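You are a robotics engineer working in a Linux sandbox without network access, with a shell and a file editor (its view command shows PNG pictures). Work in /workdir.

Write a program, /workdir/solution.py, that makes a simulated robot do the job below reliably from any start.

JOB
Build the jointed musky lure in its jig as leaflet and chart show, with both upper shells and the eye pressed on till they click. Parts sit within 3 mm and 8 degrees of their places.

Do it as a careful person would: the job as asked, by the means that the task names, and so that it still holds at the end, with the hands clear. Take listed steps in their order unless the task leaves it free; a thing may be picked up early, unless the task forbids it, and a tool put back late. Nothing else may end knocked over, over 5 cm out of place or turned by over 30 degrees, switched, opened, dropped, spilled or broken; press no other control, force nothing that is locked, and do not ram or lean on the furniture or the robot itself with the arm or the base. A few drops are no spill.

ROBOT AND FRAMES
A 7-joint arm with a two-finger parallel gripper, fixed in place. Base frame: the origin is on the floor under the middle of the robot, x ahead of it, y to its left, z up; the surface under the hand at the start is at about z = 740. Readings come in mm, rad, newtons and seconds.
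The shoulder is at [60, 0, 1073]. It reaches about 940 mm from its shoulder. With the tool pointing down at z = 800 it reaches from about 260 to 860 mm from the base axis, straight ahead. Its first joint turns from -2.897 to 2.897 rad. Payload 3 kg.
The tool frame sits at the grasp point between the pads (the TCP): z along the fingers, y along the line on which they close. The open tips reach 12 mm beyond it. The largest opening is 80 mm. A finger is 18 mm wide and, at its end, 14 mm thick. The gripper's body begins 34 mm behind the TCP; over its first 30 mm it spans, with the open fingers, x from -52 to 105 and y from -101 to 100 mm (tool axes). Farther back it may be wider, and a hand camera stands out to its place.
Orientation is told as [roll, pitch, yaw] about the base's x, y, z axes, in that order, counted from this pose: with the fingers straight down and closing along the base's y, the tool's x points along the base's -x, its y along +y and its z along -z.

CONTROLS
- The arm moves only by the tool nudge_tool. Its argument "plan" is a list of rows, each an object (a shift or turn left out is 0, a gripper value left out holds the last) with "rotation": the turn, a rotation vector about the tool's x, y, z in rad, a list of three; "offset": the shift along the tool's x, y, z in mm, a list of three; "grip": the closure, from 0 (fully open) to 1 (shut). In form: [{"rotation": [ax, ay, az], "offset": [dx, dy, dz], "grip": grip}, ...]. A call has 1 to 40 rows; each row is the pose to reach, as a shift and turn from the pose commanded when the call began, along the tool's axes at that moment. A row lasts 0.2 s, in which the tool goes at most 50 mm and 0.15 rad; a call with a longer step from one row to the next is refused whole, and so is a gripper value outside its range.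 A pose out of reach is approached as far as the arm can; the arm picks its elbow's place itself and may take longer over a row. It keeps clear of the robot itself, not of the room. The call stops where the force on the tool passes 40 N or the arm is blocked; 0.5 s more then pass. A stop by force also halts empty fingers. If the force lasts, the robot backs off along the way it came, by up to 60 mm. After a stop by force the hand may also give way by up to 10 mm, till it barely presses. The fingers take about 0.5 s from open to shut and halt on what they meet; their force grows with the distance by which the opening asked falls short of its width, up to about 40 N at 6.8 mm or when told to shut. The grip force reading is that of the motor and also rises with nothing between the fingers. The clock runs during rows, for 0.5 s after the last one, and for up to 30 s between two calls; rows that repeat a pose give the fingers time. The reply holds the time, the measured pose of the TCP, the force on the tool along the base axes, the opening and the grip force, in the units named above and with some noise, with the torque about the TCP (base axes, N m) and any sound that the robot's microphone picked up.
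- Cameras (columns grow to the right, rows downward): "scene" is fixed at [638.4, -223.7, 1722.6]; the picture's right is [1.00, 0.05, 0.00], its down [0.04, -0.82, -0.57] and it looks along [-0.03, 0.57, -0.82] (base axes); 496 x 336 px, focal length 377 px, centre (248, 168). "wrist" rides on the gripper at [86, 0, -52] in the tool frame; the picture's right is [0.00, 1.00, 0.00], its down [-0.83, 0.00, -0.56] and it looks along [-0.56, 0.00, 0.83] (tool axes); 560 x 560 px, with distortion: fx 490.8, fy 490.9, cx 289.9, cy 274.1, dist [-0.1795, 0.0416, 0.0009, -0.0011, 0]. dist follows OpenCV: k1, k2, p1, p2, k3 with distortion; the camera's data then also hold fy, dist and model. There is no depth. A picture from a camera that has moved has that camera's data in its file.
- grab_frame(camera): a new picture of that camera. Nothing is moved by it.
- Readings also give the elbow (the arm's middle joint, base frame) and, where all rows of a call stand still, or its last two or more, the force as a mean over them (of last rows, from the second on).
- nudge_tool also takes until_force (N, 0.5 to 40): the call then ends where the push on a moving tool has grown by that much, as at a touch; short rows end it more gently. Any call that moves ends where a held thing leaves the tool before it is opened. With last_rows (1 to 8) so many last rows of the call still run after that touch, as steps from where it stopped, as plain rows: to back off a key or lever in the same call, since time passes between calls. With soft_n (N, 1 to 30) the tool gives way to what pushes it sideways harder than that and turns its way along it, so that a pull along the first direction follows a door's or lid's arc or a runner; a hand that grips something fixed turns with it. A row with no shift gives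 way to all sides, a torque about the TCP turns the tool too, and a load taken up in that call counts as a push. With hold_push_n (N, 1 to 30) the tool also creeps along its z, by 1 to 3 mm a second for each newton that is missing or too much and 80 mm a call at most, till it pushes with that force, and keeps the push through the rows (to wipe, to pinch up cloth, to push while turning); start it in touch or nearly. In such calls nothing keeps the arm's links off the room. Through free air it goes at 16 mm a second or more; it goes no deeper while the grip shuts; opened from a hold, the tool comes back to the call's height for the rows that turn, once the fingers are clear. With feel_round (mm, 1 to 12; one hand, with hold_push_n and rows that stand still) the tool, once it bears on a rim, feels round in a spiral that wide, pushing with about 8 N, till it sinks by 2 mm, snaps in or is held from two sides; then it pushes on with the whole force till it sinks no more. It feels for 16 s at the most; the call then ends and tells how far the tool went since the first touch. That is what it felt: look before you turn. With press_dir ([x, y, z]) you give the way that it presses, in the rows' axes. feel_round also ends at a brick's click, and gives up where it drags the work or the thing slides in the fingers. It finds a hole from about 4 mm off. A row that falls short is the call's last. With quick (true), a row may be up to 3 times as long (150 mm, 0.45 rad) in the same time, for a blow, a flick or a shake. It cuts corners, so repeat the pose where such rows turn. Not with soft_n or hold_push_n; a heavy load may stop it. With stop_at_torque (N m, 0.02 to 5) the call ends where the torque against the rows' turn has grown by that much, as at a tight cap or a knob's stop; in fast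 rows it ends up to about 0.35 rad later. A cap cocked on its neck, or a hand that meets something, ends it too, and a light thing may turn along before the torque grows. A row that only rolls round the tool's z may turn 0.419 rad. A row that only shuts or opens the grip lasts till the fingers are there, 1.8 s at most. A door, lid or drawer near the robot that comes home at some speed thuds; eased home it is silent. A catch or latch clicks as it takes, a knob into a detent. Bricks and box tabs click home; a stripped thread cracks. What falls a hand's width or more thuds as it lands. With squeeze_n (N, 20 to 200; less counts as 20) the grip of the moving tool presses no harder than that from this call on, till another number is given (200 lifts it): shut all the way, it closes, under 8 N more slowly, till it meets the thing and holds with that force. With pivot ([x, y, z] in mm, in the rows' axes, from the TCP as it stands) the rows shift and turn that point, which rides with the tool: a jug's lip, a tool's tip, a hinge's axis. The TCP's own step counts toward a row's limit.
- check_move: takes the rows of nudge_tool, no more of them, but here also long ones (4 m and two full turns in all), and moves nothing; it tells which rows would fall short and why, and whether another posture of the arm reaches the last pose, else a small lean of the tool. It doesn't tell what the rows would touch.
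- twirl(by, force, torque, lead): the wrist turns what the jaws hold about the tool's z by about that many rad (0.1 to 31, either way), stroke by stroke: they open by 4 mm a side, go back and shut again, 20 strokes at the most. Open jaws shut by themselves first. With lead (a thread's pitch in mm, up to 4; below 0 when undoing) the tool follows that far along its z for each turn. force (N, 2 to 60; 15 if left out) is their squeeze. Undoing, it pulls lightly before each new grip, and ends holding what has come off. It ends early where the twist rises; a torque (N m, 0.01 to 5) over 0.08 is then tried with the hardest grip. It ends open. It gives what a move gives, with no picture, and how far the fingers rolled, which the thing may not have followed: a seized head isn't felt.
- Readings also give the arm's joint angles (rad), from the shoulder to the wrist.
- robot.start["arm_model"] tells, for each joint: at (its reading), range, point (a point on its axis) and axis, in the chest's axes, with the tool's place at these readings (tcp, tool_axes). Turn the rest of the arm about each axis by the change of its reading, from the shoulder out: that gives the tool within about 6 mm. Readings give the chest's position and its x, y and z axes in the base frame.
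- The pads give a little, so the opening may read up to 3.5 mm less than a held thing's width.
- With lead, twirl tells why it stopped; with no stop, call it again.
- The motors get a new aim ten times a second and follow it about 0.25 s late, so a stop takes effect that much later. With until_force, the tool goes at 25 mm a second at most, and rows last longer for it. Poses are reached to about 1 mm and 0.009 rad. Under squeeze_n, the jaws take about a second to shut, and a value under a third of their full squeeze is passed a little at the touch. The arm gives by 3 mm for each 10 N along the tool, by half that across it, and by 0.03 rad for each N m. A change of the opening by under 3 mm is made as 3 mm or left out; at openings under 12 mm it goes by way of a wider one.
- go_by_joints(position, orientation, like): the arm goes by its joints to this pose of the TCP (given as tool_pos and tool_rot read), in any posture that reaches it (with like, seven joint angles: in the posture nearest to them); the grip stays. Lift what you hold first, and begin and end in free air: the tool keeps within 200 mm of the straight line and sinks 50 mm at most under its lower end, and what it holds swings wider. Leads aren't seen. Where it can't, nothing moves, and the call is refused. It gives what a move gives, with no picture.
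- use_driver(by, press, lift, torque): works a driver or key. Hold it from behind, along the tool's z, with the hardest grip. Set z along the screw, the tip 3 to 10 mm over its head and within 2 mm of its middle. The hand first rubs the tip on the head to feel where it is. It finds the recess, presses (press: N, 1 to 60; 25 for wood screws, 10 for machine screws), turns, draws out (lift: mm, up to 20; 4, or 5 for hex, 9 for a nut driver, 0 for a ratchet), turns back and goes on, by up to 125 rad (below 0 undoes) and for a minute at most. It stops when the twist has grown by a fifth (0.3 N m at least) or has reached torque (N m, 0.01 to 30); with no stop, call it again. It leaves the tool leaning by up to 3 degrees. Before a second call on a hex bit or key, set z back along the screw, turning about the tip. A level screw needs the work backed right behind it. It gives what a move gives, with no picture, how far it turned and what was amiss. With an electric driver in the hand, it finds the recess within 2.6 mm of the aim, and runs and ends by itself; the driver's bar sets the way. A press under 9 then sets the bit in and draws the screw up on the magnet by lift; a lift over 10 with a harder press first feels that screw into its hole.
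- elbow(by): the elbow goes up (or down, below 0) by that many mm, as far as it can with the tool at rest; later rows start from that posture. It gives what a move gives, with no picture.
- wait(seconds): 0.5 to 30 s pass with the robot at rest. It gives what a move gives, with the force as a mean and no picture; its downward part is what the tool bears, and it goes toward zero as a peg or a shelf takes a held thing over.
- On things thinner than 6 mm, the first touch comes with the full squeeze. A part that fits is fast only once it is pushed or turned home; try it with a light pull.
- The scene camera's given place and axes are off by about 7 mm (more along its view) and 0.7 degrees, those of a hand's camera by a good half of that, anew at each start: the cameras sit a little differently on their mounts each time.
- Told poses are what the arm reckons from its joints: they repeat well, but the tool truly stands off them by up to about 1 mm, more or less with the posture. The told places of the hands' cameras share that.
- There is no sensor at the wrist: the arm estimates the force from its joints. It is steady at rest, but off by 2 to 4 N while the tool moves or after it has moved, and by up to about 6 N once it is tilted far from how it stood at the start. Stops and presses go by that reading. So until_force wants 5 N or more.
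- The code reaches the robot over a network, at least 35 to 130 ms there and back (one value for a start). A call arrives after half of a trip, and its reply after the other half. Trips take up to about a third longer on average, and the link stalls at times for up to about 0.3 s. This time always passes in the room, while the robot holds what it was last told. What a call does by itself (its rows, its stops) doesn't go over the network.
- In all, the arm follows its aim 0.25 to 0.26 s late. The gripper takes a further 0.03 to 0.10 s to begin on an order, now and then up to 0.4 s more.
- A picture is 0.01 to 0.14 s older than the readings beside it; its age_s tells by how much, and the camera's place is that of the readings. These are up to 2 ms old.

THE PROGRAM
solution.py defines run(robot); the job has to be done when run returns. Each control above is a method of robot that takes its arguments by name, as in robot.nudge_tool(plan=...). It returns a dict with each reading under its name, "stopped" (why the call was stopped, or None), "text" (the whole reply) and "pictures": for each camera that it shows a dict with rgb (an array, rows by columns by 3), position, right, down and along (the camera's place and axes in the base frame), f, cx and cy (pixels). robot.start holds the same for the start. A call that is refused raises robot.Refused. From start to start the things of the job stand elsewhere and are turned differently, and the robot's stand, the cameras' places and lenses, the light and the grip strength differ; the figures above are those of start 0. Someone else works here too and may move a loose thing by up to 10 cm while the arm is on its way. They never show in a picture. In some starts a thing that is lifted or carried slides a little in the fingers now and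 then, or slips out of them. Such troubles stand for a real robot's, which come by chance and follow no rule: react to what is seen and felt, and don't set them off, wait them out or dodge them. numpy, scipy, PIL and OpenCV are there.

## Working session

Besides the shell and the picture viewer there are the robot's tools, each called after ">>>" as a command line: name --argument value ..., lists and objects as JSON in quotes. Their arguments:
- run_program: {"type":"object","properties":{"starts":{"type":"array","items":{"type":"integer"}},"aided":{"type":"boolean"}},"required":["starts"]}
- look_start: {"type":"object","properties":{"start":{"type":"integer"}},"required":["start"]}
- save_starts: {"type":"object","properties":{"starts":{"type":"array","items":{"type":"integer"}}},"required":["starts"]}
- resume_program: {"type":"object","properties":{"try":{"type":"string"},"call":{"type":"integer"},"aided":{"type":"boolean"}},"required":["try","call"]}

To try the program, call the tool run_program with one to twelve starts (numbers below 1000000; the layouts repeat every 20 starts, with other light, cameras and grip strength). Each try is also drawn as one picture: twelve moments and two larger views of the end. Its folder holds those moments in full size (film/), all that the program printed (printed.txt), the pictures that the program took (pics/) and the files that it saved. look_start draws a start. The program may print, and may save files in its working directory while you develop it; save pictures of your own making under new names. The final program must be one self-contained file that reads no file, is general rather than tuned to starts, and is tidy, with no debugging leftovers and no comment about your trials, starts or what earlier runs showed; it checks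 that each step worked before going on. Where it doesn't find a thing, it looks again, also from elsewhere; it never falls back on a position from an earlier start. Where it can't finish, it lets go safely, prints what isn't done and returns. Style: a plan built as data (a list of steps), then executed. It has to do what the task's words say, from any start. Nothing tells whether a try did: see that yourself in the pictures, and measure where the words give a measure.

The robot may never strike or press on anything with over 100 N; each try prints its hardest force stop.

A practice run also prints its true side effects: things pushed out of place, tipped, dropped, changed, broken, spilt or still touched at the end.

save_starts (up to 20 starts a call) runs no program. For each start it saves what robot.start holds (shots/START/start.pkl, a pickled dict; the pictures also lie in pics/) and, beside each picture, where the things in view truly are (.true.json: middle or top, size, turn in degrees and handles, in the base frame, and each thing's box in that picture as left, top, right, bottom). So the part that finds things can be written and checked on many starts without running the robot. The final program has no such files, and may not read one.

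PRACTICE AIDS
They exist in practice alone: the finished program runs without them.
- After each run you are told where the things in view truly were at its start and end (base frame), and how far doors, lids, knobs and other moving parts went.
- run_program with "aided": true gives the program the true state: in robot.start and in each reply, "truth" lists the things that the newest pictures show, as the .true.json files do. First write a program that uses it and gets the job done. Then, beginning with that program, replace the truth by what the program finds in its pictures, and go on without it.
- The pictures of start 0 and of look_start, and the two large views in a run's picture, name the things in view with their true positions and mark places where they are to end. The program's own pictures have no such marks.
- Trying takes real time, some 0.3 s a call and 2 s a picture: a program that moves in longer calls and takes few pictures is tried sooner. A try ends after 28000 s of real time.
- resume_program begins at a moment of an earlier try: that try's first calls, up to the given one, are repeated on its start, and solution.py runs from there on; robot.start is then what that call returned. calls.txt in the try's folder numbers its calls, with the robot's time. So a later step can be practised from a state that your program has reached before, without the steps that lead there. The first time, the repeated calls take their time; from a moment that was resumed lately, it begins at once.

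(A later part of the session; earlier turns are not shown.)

```bash
cd /workdir; ls runs | tail -30; grep -n "stopped" runs/025_start85/log.txt | head -20
```

```text
021_start64
021_start65
022_start62
022_start63
022_start66
022_start67
022_start68
022_start69
022_start70
022_start73
023_start71
023_start72
023_start74
023_start75
023_start76
023_start77
023_start78
023_start79
024_start17
024_start37
024_start77
024_start97
025_start117
025_start80
025_start81
025_start82
025_start83
025_start84
025_start85
025_start86
40:[33 56s]     mv [396.  559.3 767.9] err [-0.3  0.3  8.5] F [1.1, -0.4, 1.7] w 37.7 q 0.28 -1.12 stopped in row 12: the force on the tool changed by as much as was asked; the commanded pose now lies on the row's line, as far along as the tool got
85:[65 105s]     mv [487.8 467.  768.5] err [-0.5  0.1  7.9] F [-0.4, 1.3, 0.9] w 53.0 q 0.29 -1.3 stopped in row 13: the force on the tool changed by as much as was asked; the commanded pose now lies on the row's line, as far along as the tool got
108:[79 126s]     mv [432.4 525.3 783.3] err [0.4 0.7 8.6] F [-0.5, 0.8, 1.2] w 47.9 q 0.03 0.2 stopped in row 10: the force on the tool changed by as much as was asked; the commanded pose now lies on the row's line, as far along as the tool got
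131:[93 143s]     mv [469.6 494.6 782.9] err [0.6 0.5 8.5] F [-1.1, 1.2, 1.8] w 15.3 q 0.19 -0.81 stopped in row 10: the force on the tool changed by as much as was asked; the commanded pose now lies on the row's line, as far along as the tool got
154:[107 162s]     mv [398.6 553.7 783.5] err [ 0.3 -0.2  8.4] F [0.6, 0.8, 1.6] w 13.3 q 0.27 -0.88 stopped in row 11: the force on the tool changed by as much as was asked; the commanded pose now lies on the row's line, as far along as the tool got
177:[121 182s]     mv [483.1 464.6 783.7] err [0.5 1.1 8.2] F [0.3, 0.5, 1.0] w 18.0 q 0.18 -0.61 stopped in row 10: the force on the tool changed by as much as was asked; the commanded pose now lies on the row's line, as far along as the tool got
200:[135 202s]     mv [366.  591.3 784.2] err [0.5 0.5 8.3] F [-0.2, -0.4, 1.8] w 10.5 q -0.05 0.92 stopped in row 11: the force on the tool changed by as much as was asked; the commanded pose now lies on the row's line, as far along as the tool got
224:[149 226s]     mv [379.5 571.7 785.8] err [0.1 0.7 8.2] F [-0.3, 1.4, 0.0] w 9.9 q 0.2 -0.61 stopped in row 11: the force on the tool changed by as much as was asked; the commanded pose now lies on the row's line, as far along as the tool got
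248:[163 244s]     mv [501.4 439.3 786. ] err [ 0.  -0.4  8.9] F [0.1, -0.5, 0.2] w 10.5 q 0.21 -0.73 stopped in row 10: the force on the tool changed by as much as was asked; the commanded pose now lies on the row's line, as far along as the tool got
272:[177 266s]     mv [547.4 407.  785.2] err [0.2 0.3 8.1] F [0.6, 0.6, 0.2] w 9.9 q 0.37 -0.89 stopped in row 10: the force on the tool changed by as much as was asked; the commanded pose now lies on the row's line, as far along as the tool got
299:[193 288s]     mv [499.2 395.1 788.1] err [-0.4  0.6  8.2] F [0.7, -0.5, 0.2] w 3.1 q 0.15 0.06 stopped in row 10: the force on the tool passed its limit at 40 N (the readings are from after the stop); the commanded pose is now the measured one
301:[194 291s]     mv [502.1 398.2 787.9] err [-4.9 -4.7 -0.7] F [0.8, -0.6, 0.0] w 3.1 q 0.15 0.06 stopped in row 12: the force on the tool changed by as much as was asked; the commanded pose now lies on the row's line, as far along as the tool got
333:[212 321s]     mv [397.7 561.2 786.5] err [ 0.9  1.  11. ] F [0.2, -0.3, 2.1] w 37.7 q -0.09 1.76 stopped in row 11: the force on the tool changed by as much as was asked; the commanded pose now lies on the row's line, as far along as the tool got
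335:[213 324s]     mv [397.5 561.7 786. ] err [-0.2  0.5 12.1] F [0.4, 1.1, 2.1] w 37.7 q -0.1 1.77 stopped in row 9: the force on the tool changed by as much as was asked; the commanded pose now lies on the row's line, as far along as the tool got
366:[231 356s]     mv [663.5 183.5 756.1] err [0.4 0.2 2.9] F [0.1, 0.0, 0.7] w 53.0 q -0.01 -1.0 stopped in row 9: the force on the tool changed by as much as was asked; the commanded pose now lies on the row's line, as far along as the tool got
394:[248 382s]     mv [491.6 465.7 788.1] err [ 0.5  0.7 11.8] F [-0.3, 1.7, 1.7] w 53.0 q 0.32 -1.31 stopped in row 9: the force on the tool changed by as much as was asked; the commanded pose now lies on the row's line, as far along as the tool got
422:[266 407s]     mv [535.4 422.4 804.2] err [0.6 0.2 8.6] F [-0.4, -0.2, 1.9] w 13.6 q 0.21 -0.71 stopped in row 9: the force on the tool changed by as much as was asked; the commanded pose now lies on the row's line, as far along as the tool got
424:[267 409s]     mv [535.4 422.4 804.1] err [ 0.   0.  12.5] F [-2.5, -0.1, 4.5] w 13.6 q 0.21 -0.71 stopped in row 9: the force on the tool changed by as much as was asked; the commanded pose now lies on the row's line, as far along as the tool got
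428:[271 416s]     mv [535.3 422.9 802.4] err [ 0.5  0.5 22.5] F [-4.5, -0.3, 5.6] w 13.6 q 0.22 -0.71 heard: snap stopped in row 7: the force on the tool passed its limit at 46 N (the readings are from after the stop); the commanded pose is now the measured one
```

```bash
cd /workdir; cat final.sh; cat build.sh; wc -l src/*.py; cat dev/lg.sh
```

```text
#!/bin/sh
# the program without development lines
cat src/[0-9]*.py | grep -v '#dbg$' > solution.py
python3 -m pyflakes solution.py 2>/dev/null; python3 -c "import ast;ast.parse(open('solution.py').read())"; grep -c dbg solution.py
#!/bin/sh
# ./build.sh [extra files appended for development]
cat src/[0-9]*.py > dev/sol.py
cat dev/sol.py "$@" > solution.py
    77 src/0_base.py
   153 src/1_shapes.py
   228 src/2_fit.py
   243 src/3_find.py
   178 src/3_trace.py
   157 src/4_arm.py
   289 src/5_room.py
   679 src/6_job.py
  2004 total
#!/bin/sh
# dev/lg.sh run [from [to]] : log without moves
grep -v '  mv \|  snap \| stock ' runs/$1/log.txt | sed 's/  */ /g; s/\[ /[/g; s/ \]/]/g' | awk -F'[][ ]' -v a=${2:-0} -v b=${3:-99999} '$2>=a && $2<=b' | cut -c1-230
```

```bash
cd /workdir; sed -n 275,315p runs/025_start85/log.txt | cut -c1-260
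```

```text
[179 269s]     mv [547.7 397.2 839.6] err [-0.8 -0.8  0.1] F [1.6, 1.2, -0.9] w 18.0 q 0.42 -0.92
[180 269s]     snap [ 0.   0.1 -0.2]
[180 269s] refit lower head shell 0.8 [0.08 0.05] 0.18 | true [-0.2  1.7] dz 0.0 dyaw 0 tilt 0
[180 269s] wire 0.9 1.51
[180 269s] check wire hanger 0.66 [0.21 0.02] -0.82 | true [0.2 1.4] dz 0.0 dyaw -1 tilt 0
[180 269s] ===== diving lip
[180 269s] choose block with lip [624.04 468.08] cost 0.27 direct True open 20.0 [0.   0.   7.64]
[181 272s]     mv [623.9 468.  839.9] err [-0.1 -0.1 -0.1] F [0.3, -0.1, -0.4] w 79.9 q 0.43 -1.49
[182 272s]     snap [ 0.1  0.1 -0. ]
[182 272s] look block with lip 0.61 moved [0.04 0.28] -0.3 | true [0.1 1.4] dz 0.0 dyaw -0 tilt 0
[182 272s] choose block with lip [624.08 468.36] cost 0.27 direct True open 20.0 [0.   0.   7.32]
[183 276s]     mv [619.6 463.6 836.2] err [0.3 0.3 0.2] F [0.4, 0.8, 1.7] w 36.0 q 0.16 -0.05
[184 276s]     snap [ 0.  -0.1  0. ]
[184 276s] look block with lip 0.75 moved [0.23 0.16] 0.03 | true [0.3 1.5] dz 0.0 dyaw -0 tilt 0
[185 277s]     mv [619.7 463.6 813.2] err [0.2 0.2 0.2] F [-0.7, 0.6, 0.4] w 20.1 q 0.15 -0.05
[186 279s]     mv [619.1 464.1 781.2] err [-0.4  0.7  0.2] F [0.2, 1.8, 0.4] w 20.1 q 0.14 -0.04
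[187 280s]     mv [618.9 463.4 781. ] err [-0.2 -0.7 -0.2] F [-0.3, 2.2, -0.4] w 3.1 q 0.14 -0.04
[188 280s]     snap [-0.2  0.  -0.1]
[188 280s] shut 3.1 4.0 0.79 [-0.49 -0.    0.  ] 0.0 | true [0.1 0.8] dz 0.0 dyaw -0 tilt 1
[189 281s]     mv [619.8 463.6 801.2] err [1.1 0.2 0.3] F [-0.1, 0.8, -1.6] w 3.1 q 0.15 -0.04
[190 284s]     mv [501.6 397.2 820. ] err [-0.6 -0.2  0.1] F [1.8, 1.7, -1.0] w 3.1 q 0.17 0.04
[191 284s]     snap [0.1 0.2 0.2]
[191 284s] refit lower head shell 0.83 [ 0.44 -0.04] -0.15 | true [0.2 1.6] dz 0.0 dyaw 0 tilt 0
[192 285s]     mv [499.4 393.7 803.6] err [-0.2 -0.8 -0.3] F [1.4, 0.2, -0.9] w 3.1 q 0.15 0.06
[193 288s]     mv [499.2 395.1 788.1] err [-0.4  0.6  8.2] F [0.7, -0.5, 0.2] w 3.1 q 0.15 0.06 stopped in row 10: the force on the tool passed its limit at 40 N (the readings are from after the stop); the commanded pose is now the measured one
[193 288s] proud 0.21 [-0.73  0.1 ]
[194 291s]     mv [502.1 398.2 787.9] err [-4.9 -4.7 -0.7] F [0.8, -0.6, 0.0] w 3.1 q 0.15 0.06 stopped in row 12: the force on the tool changed by as much as was asked; the commanded pose now lies on the row's line, as far along as the tool got
[194 291s] slid home 4.24
[195 292s]     mv [501.  397.1 788. ] err [0.3 0.3 0.1] F [2.5, 0.8, -0.5] w 3.1 q 0.15 0.06
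[196 293s]     mv [500.9 397.1 787.9] err [-0.1  0.  -0.1] F [1.6, 1.2, 0.0] w 10.9 q 0.15 0.06
[197 294s]     mv [500.9 397.  843.5] err [-0.1  0.   0.6] F [0.4, 1.2, 0.5] w 10.9 q 0.18 0.04
[198 298s]     mv [508.3 402.5 846.7] err [ 0.4 -0.1 -0.3] F [1.2, 0.0, 0.7] w 79.9 q 0.47 -1.37
[199 298s]     snap [ 0.1  0.1 -0.3]
[199 298s] refit lower head shell 0.87 [-0.62 -0.04] -0.01 | true [-0.4  0.6] dz 0.0 dyaw 0 tilt 0
[199 298s] check diving lip 0.71 [-0.54 -0.43] -0.08 | true [-0.4  0.6] dz 0.0 dyaw -0 tilt 0
[199 298s] ===== upper tail shell
[200 302s]     mv [385.3 555.5 896.3] err [-0.3 -0.7  1.3] F [1.4, 1.8, 0.3] w 79.9 q 0.3 0.1
[201 302s]     snap [-0.   0.2 -0.1]
[201 302s] check joint link 0.69 [-0.56  1.58] 0.78 | true [0.7 1.9] dz 0.0 dyaw -180 tilt 0
[201 302s] check small slug 0.74 [-0.68  0.52] 0.0 | true [-0.2  1.4] dz 0.0 dyaw 131 tilt 0
[201 302s] wire 0.9 1.58
```

```bash
cd /workdir; cat src/6_job.py
```

```text
# ---------------------------------------------------------------- the job

@dataclass
class Step:
    part: str
    holder: str           # what the part goes into or onto
    seat: np.ndarray      # the part's pose on the holder
    entry: float          # how far above its seat the part first meets the holder
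    click: bool = False
    covers: bool = False  # whether the part hides its holder from the camera
    slotted: bool = False  # whether it goes in only where the lip's tang meets a slot
    jolts: bool = False   # whether pressing it on may shake the lip outward


def pocket(pockets, index, yaw=0.0):
    return level(*pockets[index][:2], SEAM - POCKET_DEPTH, yaw)


PLAN = [
    Step('lower tail shell', 'jig', level(-93), 14, covers=True),
    Step('lower head shell', 'jig', level(58), 14, covers=True),
    Step('joint link', 'lower tail shell', pocket(TAIL_POCKETS, 3), POCKET_DEPTH),
    Step('rattle chamber', 'lower head shell', pocket(HEAD_POCKETS, 1), POCKET_DEPTH),
    Step('small slug', 'lower tail shell', pocket(TAIL_POCKETS, 2), POCKET_DEPTH),
    Step('large slug', 'lower head shell', pocket(HEAD_POCKETS, 2), POCKET_DEPTH),
    Step('wire hanger', 'lower tail shell', pocket(TAIL_POCKETS, 0, PI), POCKET_DEPTH),
    Step('wire hanger', 'lower tail shell', pocket(TAIL_POCKETS, 1, -PI / 2), POCKET_DEPTH),
    Step('wire hanger', 'lower head shell', pocket(HEAD_POCKETS, 3, -PI / 2), POCKET_DEPTH),
    Step('wire hanger', 'lower head shell', pocket(HEAD_POCKETS, 4), POCKET_DEPTH),
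    Step('diving lip', 'lower head shell', LIP_SEAT, 12, slotted=True),
    Step('upper tail shell', 'lower tail shell', level(z=SEAM), 8, click=True, covers=True),
    Step('upper head shell', 'lower head shell', level(z=SEAM), 8, click=True, covers=True, slotted=True, jolts=True),
    Step('glass eye', 'upper head shell', level(*EYE_SEAT), 4, click=True, jolts=True),
]

LOOK = 55.0           # how far the hand stands back from a grasp for a close look
RELEASE = 6.0         # by how much the fingers open to let go
ARCS = [(0.9, 7, 430, 0), (0.9, 6, 420, 0.3), (1.05, 9, 600, 0.15)]   # half angle, pictures, radius and pitch of a sweep
cheapest = itemgetter(0)


def play(part, shift, turn):
    """The shift and turn that a part can have between the fingers."""
    return ((0, shift), 0) if part == 'diving lip' else (shift, 0 if part in ROUND_PARTS else turn)


class Unfinished(Exception):
    """The job can't go on."""


class Builder:
    def __init__(self, robot):
        self.arm = Arm(robot)
        scene = robot.start['pictures']['scene']
        eye, along = np.array(scene['position']), np.array(scene['along'])
        self.middle = bearing(eye + along * (TABLE - eye[2]) / along[2])
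        self.colour = self.chart = None
        self.built = []          # the jig and what has been set in
        self.loose = []          # what lies on the table
        self.walls = NO_POINTS
        self.held = None         # the part in the hand, with its pose in the tool frame
        self.width = 0.0         # its width between the fingers
        self.source = None       # where it was picked up
        self.lost = None         # a part that has to be found again, with its likeliest pose
        self.drags = []          # the tool's poses at the start of earlier drags
        self.lip_in_block = True
        self.clicks = 0          # the clicks heard before the present step

    # ---- moving

    def obstacles(self, *without):
        return np.vstack([solid([t for t in self.built + self.loose if t not in without]), self.walls])

    def travel(self, goal, opening=None):
        """Goes to a pose, as low as what lies on the way allows, and round the boards."""
        start, end = coordinates(self.arm.tool), coordinates(goal)
        wide = max(self.arm.opening, opening or 0)
        for radius in (np.inf, 760, 700, 640, 580, 500):
            inner = [np.r_[c[0], min(c[1], radius), c[2:]] for c in (start, end)]
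            way = np.vstack([np.linspace(start, inner[0], 6), np.linspace(*inner, 40), np.linspace(inner[1], end, 6)])
            way[:, 2] = np.maximum(way[:, 2].min() if self.held else way[:, 2], self.cruising_heights(way, wide))
            poses = [from_coordinates(c) for c in way]
            if all(stretch(T) < STRETCH_LIMIT + 2 and clearance(T, wide, near(self.walls, T, 230)) > 0 for T in poses):
                break
        if not self.arm.route([start, *way, end], 26 if self.held else 42, opening):
            raise Trouble('the move was stopped')
        if norm(self.arm.tool[:3, 3] - goal[:3, 3]) > 12 or angle_between(self.arm.tool, goal) > 0.06:
            self.arm.change_posture(raised(goal, 60))
            self.arm.line(goal)

    def cruising_heights(self, way, opening):
        """For each point of a way, the height at which hand and load pass over everything."""
        fingers = [box(-9, 9, -opening / 2 - 14, opening / 2 + 14, 0, TIP)] + (self.held.bodies() if self.held else [])
        points = solid(self.built + self.loose)
        places = np.array([polar(*c[:3])[:2] for c in way])
        distance = norm(places[:, None] - points[None, :, :2], axis=2)
        heights = []
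        for carried in (np.vstack(fingers), HAND_CORNERS):
            reach = norm(carried[:, :2], axis=1).max() + 12
            tops = (points[:, 2] - 0.8 * np.maximum(distance - reach, 0)).max(1, initial=TABLE + (14 if self.held else 25))
            heights.append(tops + [10 - (carried @ from_coordinates(c)[2, :3]).min() for c in way])
        return np.maximum(*heights)

    def overview(self, point, height=275):
        """A picture of a place from above, with the fingers out of the way."""
        azimuth, radius = bearing(point), norm(point[:2] - SHOULDER[:2])
        self.travel(tool_pose(polar(azimuth, np.clip(radius + 55 - 0.3 * height, 350, 680), TABLE + height - 65), azimuth, 0.3), 80)
        return self.arm.snap()

    def side_view(self, T):
        """A picture of the lip's face."""
        azimuth, radius = coordinates(T)[:2]
        options = [(tool_pose(polar(azimuth, radius - back, T[2, 3] + 95), yaw_of(T) + turn + half), back / 20 + abs(turn))
                   for back in (0, 30, 60, 90) for turn in (0, 0.5, -0.5) for half in (0, PI)]
        self.travel(min(options, key=lambda o: o[1] + cost_of(o[0], 80, near(self.walls, o[0])))[0], 80)
        return self.arm.snap()

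    def look_round(self, point):
        """Pictures of a place from four sides, as far apart as the arm's reach and the boards allow."""
        back = pose(-apply(self.arm.rig.told, [0, 0, 215]))
        poses = [tool_pose(point, bearing(point) + turn, pitch, roll) @ back
                 for turn in ALL_ROUND[::2] for pitch in (0.05, 0.35, 0.6, -0.2) for roll in (0, 0.4, -0.4)]
        costs = np.array([cost_of(T, 80, near(self.walls, T, 230)) + 4 * (1 - abs(T[2, 2])) for T in poses])
        sights = np.array([(T @ self.arm.rig.told)[:3, 2] for T in poses])
        costs[sights[:, 2] > -0.7] = np.inf
        chosen = []
        for _ in range(4):
            spacing = norm(sights[:, None] - sights[chosen], axis=2).min(1, initial=0.8)
            chosen.append(np.argmin(costs - 8 * spacing))
        views = []
        for T in sorted((poses[i] for i in set(chosen) if costs[i] < np.inf), key=lambda T: coordinates(T)[5]):
            self.travel(T, 80)
            views.append(self.arm.snap())
        return views

    def sweep(self, half_angle, count, radius, pitch):
        views = []
        azimuths = self.middle + np.linspace(-half_angle, half_angle, count)
        for azimuth in azimuths[::-1] if bearing(self.arm.tool[:3, 3]) > self.middle else azimuths:
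            self.travel(tool_pose(polar(azimuth, radius, TABLE + 275), azimuth, pitch), 80)
            views.append(self.arm.snap())
        return views

    # ---- learning the table

    def survey(self):
        """Finds the jig, calibrates the camera on it, and notes parts and boards."""
        views, arcs = [], list(ARCS)
        while not self.built:
            if not arcs:
                raise Unfinished('the jig is not to be seen')
            views += self.sweep(*arcs.pop(0))
            self.colour = table_chroma(views)
            self.built = find_jig(Chart(views, self.colour), views)
        jig = self.built[0]
        self.calibrate(jig, facing(views, jig.pose, 3))
        self.built.append(Thing('tabs', jig.pose))
        self.chart = self.take_stock(views)
        while arcs and any(len(self.candidates(step.part)) < self.wanted(step.part) for step in PLAN):
            views += self.sweep(*arcs.pop(0))
            self.chart = self.take_stock(views)
        self.walls = find_walls(self.chart, views, self.built + self.loose)

    def calibrate(self, jig, far_views):
        """Fits the camera's mounting error and the jig's pose to pictures from all four sides."""
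        rig, views = self.arm.rig, []
        for turn in (-PI / 2, 0, PI / 2, PI):
            yaw = bearing(jig.pose[:3, 3]) + turn
            aim = apply(jig.pose, [0, -10, 0]) + 30 * np.array([np.cos(yaw), np.sin(yaw), 0])
            self.travel(tool_pose(aim, yaw, 0.1) @ pose(-apply(rig.told, [0, 0, 225])), 80)
            views.append(self.arm.snap())
        self.arm.learn_mount()
        views += far_views
        spread = np.array([15, 15, 0.03, 3, 3, 3, 0.01, 0.01, 0.01])

        def to_camera(x, view):
            return inv(view.camera @ pose(x[3:6], x[6:])) @ jig.pose @ level(x[0], x[1], 0, x[2])

        def accept(x):
            rig.correction, jig.pose = rig.correction @ pose(x[3:6], x[6:]), jig.pose @ level(x[0], x[1], 0, x[2])

        marks = rectangle(-80, 80, *JIG_BOARD[2:], 0)
        seen = [v.project(apply(track([v], jig.shape, jig.pose, 24, 0.05)[0], marks)) for v in views]
        accept(least_squares(lambda x: np.r_[np.ravel([v.pixels(apply(to_camera(x, v), marks)) - s
                                                       for v, s in zip(views, seen)]) / 3, x / spread],
                             np.zeros(9), x_scale=spread, loss='soft_l1').x)
        x, jig.quality, _ = fit([(v, v.cover(), jig.shape, to_camera) for v in views], spread, (12, 8, 5, 3, 2, 1.5))
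        accept(x)
        dbg('calibrated', jig.quality, jig.pose[:2, 3], np.degrees(yaw_of(jig.pose)), rig.correction[:3, 3], np.degrees(Rotation.from_matrix(rig.correction[:3, :3]).as_rotvec()), rig.told[:3, 3], self.arm.bias)  #dbg

    def take_stock(self, views):
        """Replaces what is known of the table, as far as the views show it."""
        chart = Chart(views, self.colour)
        found = find_big(chart, views, self.built, self.lip_in_block)
        kept = [t for t in self.loose if chart.shows(t) < 0.95 and t.name not in [f.name for f in found]]
        found += find_small(chart, views, self.built + found + [t for t in kept if 'shell' in t.name or 'block' in t.name])
        kept = [t for t in kept if all(gap(t, f) > 1 for f in found if f.quality > min(t.quality, SURE))]
        self.loose = kept + [f for f in found if all(gap(t, f) > 1 for t in kept)]
        dbg('stock', [(t.name, t.pose[:2, 3].round(), round(t.quality, 2)) for t in found])  #dbg
        return chart

    def wanted(self, part):
        return sum(step.part == part for step in PLAN) - sum(t.name == part for t in self.built)

    def candidates(self, part):
        found = sorted((t for t in self.loose if t.part == part and t.quality > FAINT), key=lambda t: -t.quality)
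        return found[:self.wanted(part)]

    def miss(self, thing):
        """Notes that a part isn't where it was thought to be."""
        self.loose = [t for t in self.loose if t is not thing]
        self.lost = thing

    def search(self, part, expected=None):
        """Finds a missing part, however it lies: where it is expected, then all over the table."""
        known = [t for t in self.loose if t.part != part and (expected is not None or t.quality > SURE)]
        known += self.candidates(part)[:self.wanted(part) - 1]
        origin, tried = self.built[0].pose if expected is None else expected, []
        for arc in [None] * (expected is not None) + ARCS:
            self.take_stock(self.sweep(*arc) if arc else [self.overview(expected[:3, 3])])
            new = [t for t in self.loose if not any(k.name == t.name and apart(k.pose, t.pose) < 8 for k in known)]
            suspects = [t for t in new if (t.part == part or t.quality < SURE) and apart(t.pose, pose(SHOULDER)) < 920]
            places = [(apart(t.pose, origin) + 120 * (t.part != part), t) for t in suspects]
            for _, suspect in sorted(places + [(115, Thing(part, origin, 0))] * (not arc), key=cheapest)[:3]:
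                if suspect.name == 'block with lip':
                    return suspect
                if all(apart(suspect.pose, T) > 30 for T in tried):
                    tried.append(suspect.pose)
                    thing = self.inspect(part, suspect, [t for t in self.loose if t not in suspects])
                    if thing:
                        return thing
        if not self.candidates(part):
            raise Unfinished(f'the {part} is not to be seen')
        return self.candidates(part)[0]

    def inspect(self, part, suspect, others):
        """Looks at a place from all round; the part, if it lies there."""
        views = self.look_round(apply(suspect.pose, suspect.shape.middle))
        thing = Hunt(views, part, self.colour, self.built + others).find(suspect.pose) if len(views) > 1 else None
        dbg('inspect', part, suspect.name, suspect.pose[:3, 3], suspect.quality, len(views), '->', thing and (thing.pose[:3, 3], round(thing.quality, 2), round(np.degrees(tilt_of(thing.pose))), thing.fallen, dbg_truth(part, thing.pose)))  #dbg
        dbg_hunt(part, suspect.pose, len(views), self.built + others)  #dbg
        if not thing and suspect.part == part and suspect.quality > SURE:
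            return suspect
        if thing:
            self.loose = [t for t in self.loose if t in others or gap(t, thing) > 1] + [thing]
        return thing

    # ---- taking a part

    def holder(self, name):
        return next(t for t in self.built if t.name == name)

    def place_of(self, step):
        place = self.holder(step.holder).pose @ step.seat
        if step.part == 'joint link':
            return joining(place, self.holder('lower head shell').pose @ pocket(HEAD_POCKETS, 0))
        return place

    def placing(self, step, tool, width):
        """The cost and the part's turn for setting it in with the tool standing so on it."""
        place = self.place_of(step)
        points = NO_POINTS if step.click else near(solid(self.built), place, 70)
        turns = ALL_ROUND if step.part in ROUND_PARTS else [0, PI] if step.part == 'joint link' else [0]
        return min((cost_of(place @ level(yaw=turn) @ tool, width + RELEASE, points), turn) for turn in turns)

    def options(self, thing, grasps, *ignored):
        points = near(self.obstacles(thing, *ignored), thing.pose, 260)
< truncated lines 268-382 >
...d.name
        bare = cv2.distanceTransform(cv2.medianBlur(self.chart.table.astype(np.uint8), 15), cv2.DIST_L2, 3) * self.chart.cell

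        def cost(spot):
            flat = apply(spot, own)
            room = min(tree.query(flat[:, :2])[0].min(), lookup(bare, self.chart.cells(flat)).min() + 5)
            if room < 12 or any(apart(spot, t.pose) < 220 for t in shunned):
                return 1000 - room
            askew = wrap(yaw_of(spot @ part) - bearing(spot[:3, 3]) - yaw_of(jig) + bearing(jig[:3, 3]))
            return (min(cost_of(spot @ tool, self.width + RELEASE, near(points, spot)), 500) + one_way * abs(askew)
                    + 150 / room + apart(spot, now) / 80 + angle_between(spot @ tool, now) / 3)

        return min((level(*polar(self.middle + turn, radius, TABLE), coordinates(now)[[0, 5]].sum() + yaw)
                    for radius in range(420, 730, 30) for turn in np.linspace(-0.8, 0.8, 25) for yaw in ALL_ROUND[::3]), key=cost)

    def set_down(self, shunned=()):
        """Stands the held part on the table."""
        risk, tool, part = standing(self.held.name, inv(self.held.pose))
        spot = self.free_spot(tool, part, shunned)
        dbg('set down', risk, spot[:2, 3], np.degrees(coordinates(spot @ tool)[3:]), (spot @ tool)[2, 3])  #dbg
        self.travel(raised(spot @ tool, 20))
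        self.arm.line(raised(spot @ tool, -3), step=3, until_force=7)
        self.loose.append(Thing(self.held.name, spot @ part))
        self.release()

    def release(self):
        self.held = None
        self.arm.open(self.width + RELEASE)
        self.arm.line(self.arm.tool @ pose((0, 0, -LOOK)), step=12)

    # ---- setting a part in

    def set_in(self, step):
        """Brings the held part to its place, lowers it till it sits, and lets go."""
        arm, held = self.arm, self.held
        over_rim = raised(inv(held.pose), 3)   # the rim is alike at every turn; only the neighbours count
        turn = level(yaw=self.placing(step, over_rim, self.width)[1])
        self.travel(raised(self.place_of(step) @ turn @ inv(held.pose), step.entry + 20))
        self.aim(step, arm.snap())
        place = self.place_of(step)
        if step.part == 'diving lip':
            self.lower(step, place @ level(y=-4) @ inv(held.pose))
            self.slide_home(place[:3, 1])
        else:
            self.lower(step, place @ turn @ inv(held.pose))
        if step.click:
            self.push()
        self.built.append(Thing(step.part, place @ turn, step=step))
        self.release()

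    def lower(self, step, goal):
        """Lowers the held part into its seat: where it catches, a little to either side, and then by feel."""
        arm, lengthwise = self.arm, self.built[0].pose[:3, 0]

        def proud():
            dbg('proud', (arm.tool - goal)[2, 3], ((arm.tool - goal)[:3, 3] @ self.built[0].pose[:3, :2]))  #dbg
            return (arm.tool - goal)[2, 3] > max(3.2, step.entry / 2)

        arm.line(raised(goal, step.entry + 4), step=5, until_force=9)
        for shift in (0, 0.7, -0.7, 1.4, -1.4, 0) if step.slotted else (0,):
            aimed = pose(shift * lengthwise) @ goal
            arm.line(raised(aimed, step.entry + 3), raised(aimed, -8), step=2, until_force=15 if step.click else 9)
            if not proud():
                return
        arm.follow([arm.tool] * 2, hold_push_n=10, feel_round=2.5 if step.click else 4, press_dir=arm.down)
        arm.relax()
        if proud():
            raise Trouble(f'the {step.part} does not go in')

    def slide_home(self, inward):
        """Slides the held lip along its slot to the end, and eases it off that."""
        arm = self.arm
        start = arm.tool
        arm.line(raised(pose(11 * inward) @ start, 0.5), step=0.6, until_force=7)
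        dbg('slid home', (arm.tool - start)[:3, 3] @ inward)  #dbg
        arm.line(pose(-2 * inward) @ arm.tool, step=1)

    def aim(self, step, view):
        """Renews the poses of the held part and of its holder from a picture of both."""
        held = self.held
        guess = view.tool @ held.pose
        if step.part != 'diving lip':
            T, quality = track([view], held.shape, guess, *play(step.part, 7 if step.covers else 3, 0.08))
            dbg('in hand', quality, held.quality, (inv(view.tool) @ (T - guess))[:3, 3], np.degrees(wrap(yaw_of(T) - yaw_of(guess))), dbg_truth(step.part, T))  #dbg
            moved = apart(T, guess) > 1 or angle_between(T, guess) > 0.07
            if quality < 0.6 * held.quality or moved and not (step.covers and quality > 0.8 * held.quality):
                raise Trouble(f'the {step.part} has slid in the fingers')
            held.pose = inv(view.tool) @ T
        if not step.covers:
            for name in [step.holder] + ['lower head shell'] * (step.part == 'joint link'):
                self.refit(self.holder(name), view, [apply(view.tool, b) for b in held.bodies()])

    def refit(self, shell, view, hidden=()):
        above = [b for t in self.built[2:] if t is not shell and t.pose[2, 3] >= shell.pose[2, 3] - 1
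                 for b in (SEATED[t.name].at(t.pose).bodies if t.name in SEATED else t.bodies())]
        T, quality = track([view], shell.shape, shell.pose, 2, 0.015, above + list(hidden))
        dbg('refit', shell.name, quality, (T - shell.pose)[:2, 3], np.degrees(wrap(yaw_of(T) - yaw_of(shell.pose))), dbg_truth(shell.name, T))  #dbg
        if quality > CLEAR:
            shell.pose = T

    def measure(self, thing, view, refit=True):
        """How far a part that was set in lies from its place, and how well its outline fits there."""
        step = thing.step
        if refit and not step.covers:
            self.refit(self.holder(step.holder), view)
        place = self.place_of(step)
        shape, turn = SEATED.get(step.part, thing.shape), 0.03 if step.covers else 0.15
        T, quality = track([view], shape, level(*place[:3, 3], yaw_of(thing.pose)), 4, 0 if step.part in ROUND_PARTS else turn)
        if step.part == 'wire hanger':
            pointing, plain = wire_direction([view], T)
            dbg('wire', plain, np.degrees(angle_between(pointing, place)))  #dbg
            quality *= plain > CLEAR and angle_between(pointing, place) < 0.2
        dbg('check', step.part, quality, (inv(place) @ T)[:2, 3], np.degrees(wrap(yaw_of(T) - yaw_of(thing.pose))), dbg_truth(step.part, T))  #dbg
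        if quality > FAINT:
            thing.pose = T
        sideways = 0.6 if step.part == 'diving lip' else 1   # the lip may lean in its slot
        return norm((inv(place) @ T)[:2, 3] * (sideways, 1)), quality

    def check(self, step):
        """Sees that the last part sits in its place; one that stands askew in its pocket is pressed straight."""
        thing, look = self.built[-1], self.arm.tool
        off, quality = self.measure(thing, self.side_view(thing.pose) if step.part == 'diving lip' else self.arm.snap())
        if step.part in SEATED and (off > 1.9 or quality < 0.46):
            for x in (-19, 19) if step.part == 'joint link' else (0,):
                self.touch(apply(self.place_of(step), [x, 0, 16]))
            self.arm.line(look, opening=40)
            off, quality = self.measure(thing, self.arm.snap())
        if quality < CLEAR or off > 2.5:
            off, quality = self.measure(thing, self.overview(thing.pose[:3, 3], 220))
        if (quality < FAINT or off > 2.5) and not (step.click and self.clicked()):
            self.miss(self.built.pop())
            raise Trouble(f'the {step.part} does not sit in its place')

    def review(self, shell):
        """Sees that all still sits in a lower shell before it is closed, and sets in anew what does not."""
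        above = self.overview(self.holder(shell).pose[:3, 3], 220)
        for thing in [t for t in self.built if t.step and t.step.holder == shell]:
            off, quality = self.measure(thing, self.side_view(thing.pose) if thing.name == 'diving lip' else above, refit=False)
            if quality < FAINT or off > 2.8:
                self.built.remove(thing)
                self.miss(thing)
                self.carry_out(thing.step)

    def touch(self, point, press=False):
        """Puts the shut fingers on a point from above, and presses if asked."""
        top = tool_pose(point + [0, 0, TIP], yaw_of(self.arm.tool) + PI)
        self.arm.line(raised(top, 25), opening=0)
        self.arm.line(raised(top, 8), raised(top, -4), step=3, until_force=9)
        if press:
            self.push()
        self.arm.line(raised(top, 25))

    def clicked(self):
        return self.arm.clicks > self.clicks

    def push(self):
        """Presses down, harder each time, till there is a click."""
        for force, step in ((22, 1.5), (36, 1.5), (40, 3)):
            if not self.clicked():
                self.arm.line(raised(self.arm.tool, -force * GIVE[2] - 4 * step), step=step, until_force=force)
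                self.arm.relax()

    def press_home(self, step):
        """Presses on a part that has not clicked in the fingers."""
        thing = self.built[-1]
        for x in (0, 25, -25) if step.covers else (0, 0):
            if not self.clicked():
                self.touch(apply(thing.pose, [x, 0, thing.shape.bodies[0][:, 2].max()]), press=True)
        if not self.clicked():
            self.miss(self.built.pop())
            raise Trouble(f'the {step.part} does not click')

    def lip_stands_out(self):
        """How far the lip has slid out of the closed head; None if it is not to be seen."""
        head = self.holder('upper head shell')
        view = self.side_view(self.holder('diving lip').pose)
        self.refit(head, view)
        place = head.pose @ level(z=-SEAM) @ LIP_SEAT
        T, quality = track([view], BLADE, place @ level(y=-5), (1.5, 8), 0.09)
        dbg('lip out', quality, (inv(place) @ T)[:2, 3], np.degrees(wrap(yaw_of(T) - yaw_of(place))), dbg_truth('diving lip', T))  #dbg
        return -(inv(place) @ T)[1, 3] if quality > FAINT else None

    def nudge_lip(self, farther):
        """Pushes the lip along its slot with the side of the shut fingers."""
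        blade_end = self.holder('upper head shell').pose @ level(z=-SEAM) @ LIP_SEAT @ level(y=-24)
        poses = [blade_end @ tool_pose((0, farther - 9, 12 + TIP), yaw) for yaw in ACROSS]
        end = min(poses, key=strain)
        start = pose(-18 * blade_end[:3, 1]) @ end
        self.travel(raised(start, 35), 0)
        self.arm.line(start, step=8, until_force=7)
        self.arm.line(end, end, step=1.5, until_force=6)
        self.arm.line(start, raised(start, 35), step=8)

    def keep_lip(self):
        """Sees that the lip still sits in its place, and pushes it back if not."""
        for farther in (0.3, 1.0, 2.0, None):
            out = self.lip_stands_out()
            if out is not None and out < (1.3 if farther == 0.3 else 2.0):
                return
            if farther is None:
                raise Unfinished('the diving lip has left its place')
            self.nudge_lip(farther)

    # ---- the steps

    def sits(self, step, thing):
        """Whether a part that was lost has come to lie in its very place."""
        offset = inv(self.place_of(step)) @ thing.pose
        turn = 0 if step.part in ROUND_PARTS else wrap(2 * yaw_of(offset)) / 2 if step.part == 'joint link' else yaw_of(offset)
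        shift = norm(apply(offset, thing.shape.middle) - thing.shape.middle)
        lean = 0.15 if step.part == 'diving lip' else 0.1
        return thing.part == step.part and shift < 2.4 and tilt_of(offset) < lean and abs(turn) < 0.1

    def attempt(self, step):
        """One go at a step; False if it only served to bring a part to where it can be taken."""
        thing = None
        self.arm.lift_elbow()
        if self.lost or not self.candidates(step.part):
            thing = self.search(self.lost.part, self.lost.pose) if self.lost else self.search(step.part)
            self.lost = None
            if thing.part != step.part and not thing.fallen:
                return False
        if thing and self.sits(step, thing) and not step.click:
            self.loose.remove(thing)
            self.built.append(replace(thing, step=step))
            return True
        if step.covers and step.click and not (thing and thing.fallen):
            thing = None
            self.review(step.holder)
            if not self.candidates(step.part):
                return False
        thing, grasp = self.approach(step, thing)
        self.grip(thing, grasp)
        if not grasp.direct:
            self.set_down(self.candidates(step.part)[:1] if thing.part != step.part and not thing.fallen else ())
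            if thing.fallen:
                self.miss(self.loose[-1])
            return False
        self.set_in(step)
        self.check(step)
        if step.click:
            self.press_home(step)
        return True

    def carry_out(self, step):
        self.clicks, troubled, done = self.arm.clicks, False, False
        for _ in range(20):
            try:
                if troubled:
                    self.free_hand()
                troubled = False
                done = done or self.attempt(step)
                if done:
                    return self.keep_lip() if step.jolts else None
            except Trouble as trouble:
                print(f'Trying again: {trouble}.')
                dbg('TROUBLE', trouble)  #dbg
                troubled = True
        raise Unfinished(f'the {step.part} could not be set in')

    def free_hand(self):
        """Backs off after a trouble, and sets down what is still held."""
        arm = self.arm
        arm.line(raised(arm.tool, 25), step=8)
        if self.held and arm.opening < 0.4 * self.width:
            T = arm.tool @ self.held.pose
            back = self.source[:2, 3] - T[:2, 3]
            self.lost = Thing(self.held.name, level(*T[:2, 3] + back * min(1, 40 / (norm(back) + 1)), TABLE, yaw_of(T)))
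            self.held = None
        if self.held:
            self.set_down()

    def withdraw(self):
        """Sets down what is still held, and takes the hand away."""
        for _ in range(3):
            try:
                if self.held:
                    self.free_hand()
                self.overview(self.built[0].pose[:3, 3] if self.built else self.arm.tool[:3, 3])
                return
            except (Trouble, self.arm.robot.Refused) as reason:
                print(f'The hand is not yet clear: {reason}.')


def run(robot):
    builder, todo = Builder(robot), list(PLAN)
    try:
        builder.survey()
        while todo:
            dbg('=====', todo[0].part)  #dbg
            builder.carry_out(todo[0])
            todo.pop(0)
    except Exception as reason:   # whatever stops the job, the hand still has to let go
        dbg(__import__('traceback').format_exc())  #dbg
        print(f"Stopped: {reason}. Not done: {', '.join(step.part for step in todo)}.")
    builder.withdraw()
    if not todo:
        print('The lure is built.')
```

```bash
cd /workdir; ./final.sh; wc -l solution.py; grep -n "open(\|pickle\|truth\|np.load\|imread" solution.py; cp solution.py dev/final_026.py; sed -n 1,80p solution.py
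```

```text
0
1978 solution.py
1027:    def open(self, opening):
1649:        arm.open(0)
1661:            arm.open(grasp.opening)
1718:        self.arm.open(self.width + RELEASE)
"""Builds the jointed musky lure in its jig.

The hand camera surveys the table and is calibrated on the jig. Every part is
then found by fitting its outline to the pictures, picked, checked in the hand,
set in under force control and checked in its place. Lengths are in mm, angles
in rad; a pose is a 4 x 4 matrix, and a part's origin lies in its underside.
"""
from dataclasses import dataclass, field, replace
from functools import cache, lru_cache
from itertools import combinations, product
from operator import itemgetter

import cv2
import numpy as np
from scipy.optimize import least_squares
from scipy.spatial import ConvexHull, cKDTree
from scipy.spatial.transform import Rotation

TABLE = 740.0
SHOULDER = np.array([60.0, 0.0, 1073.0])
PI = np.pi
ALL_ROUND = np.radians(np.arange(0, 360, 15))
inv = np.linalg.inv
norm = np.linalg.norm


# ---------------------------------------------------------------- poses

def pose(position=(0, 0, 0), turn=(0, 0, 0)):
    T = np.eye(4)
    T[:3, :3] = Rotation.from_rotvec(turn).as_matrix()
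    T[:3, 3] = position
    return T


def level(x=0.0, y=0.0, z=0.0, yaw=0.0):
    return pose((x, y, z), (0, 0, yaw))


def apply(T, points):
    return np.asarray(points, float) @ T[:3, :3].T + T[:3, 3]


def raised(T, height):
    return level(z=height) @ T


def yaw_of(T):
    return np.arctan2(T[1, 0], T[0, 0])


def tilt_of(T):
    return np.arccos(np.clip(T[..., 2, 2], -1, 1))


def wrap(angle, around=0.0):
    return (angle - around + PI) % (2 * PI) + around - PI


def apart(A, B):
    """The level distance between two poses."""
    return norm(A[:2, 3] - B[:2, 3])


def joining(A, B):
    """The level pose midway between two, with its x pointing from the first to the second."""
    return level(*(A + B)[:3, 3] / 2, np.arctan2(*(B - A)[1::-1, 3]))


def bearing(point):
    return np.arctan2(point[1] - SHOULDER[1], point[0] - SHOULDER[0])


def polar(azimuth, radius, z):
    return np.array([SHOULDER[0] + radius * np.cos(azimuth), SHOULDER[1] + radius * np.sin(azimuth), z])


# ---------------------------------------------------------------- shapes

@dataclass
```

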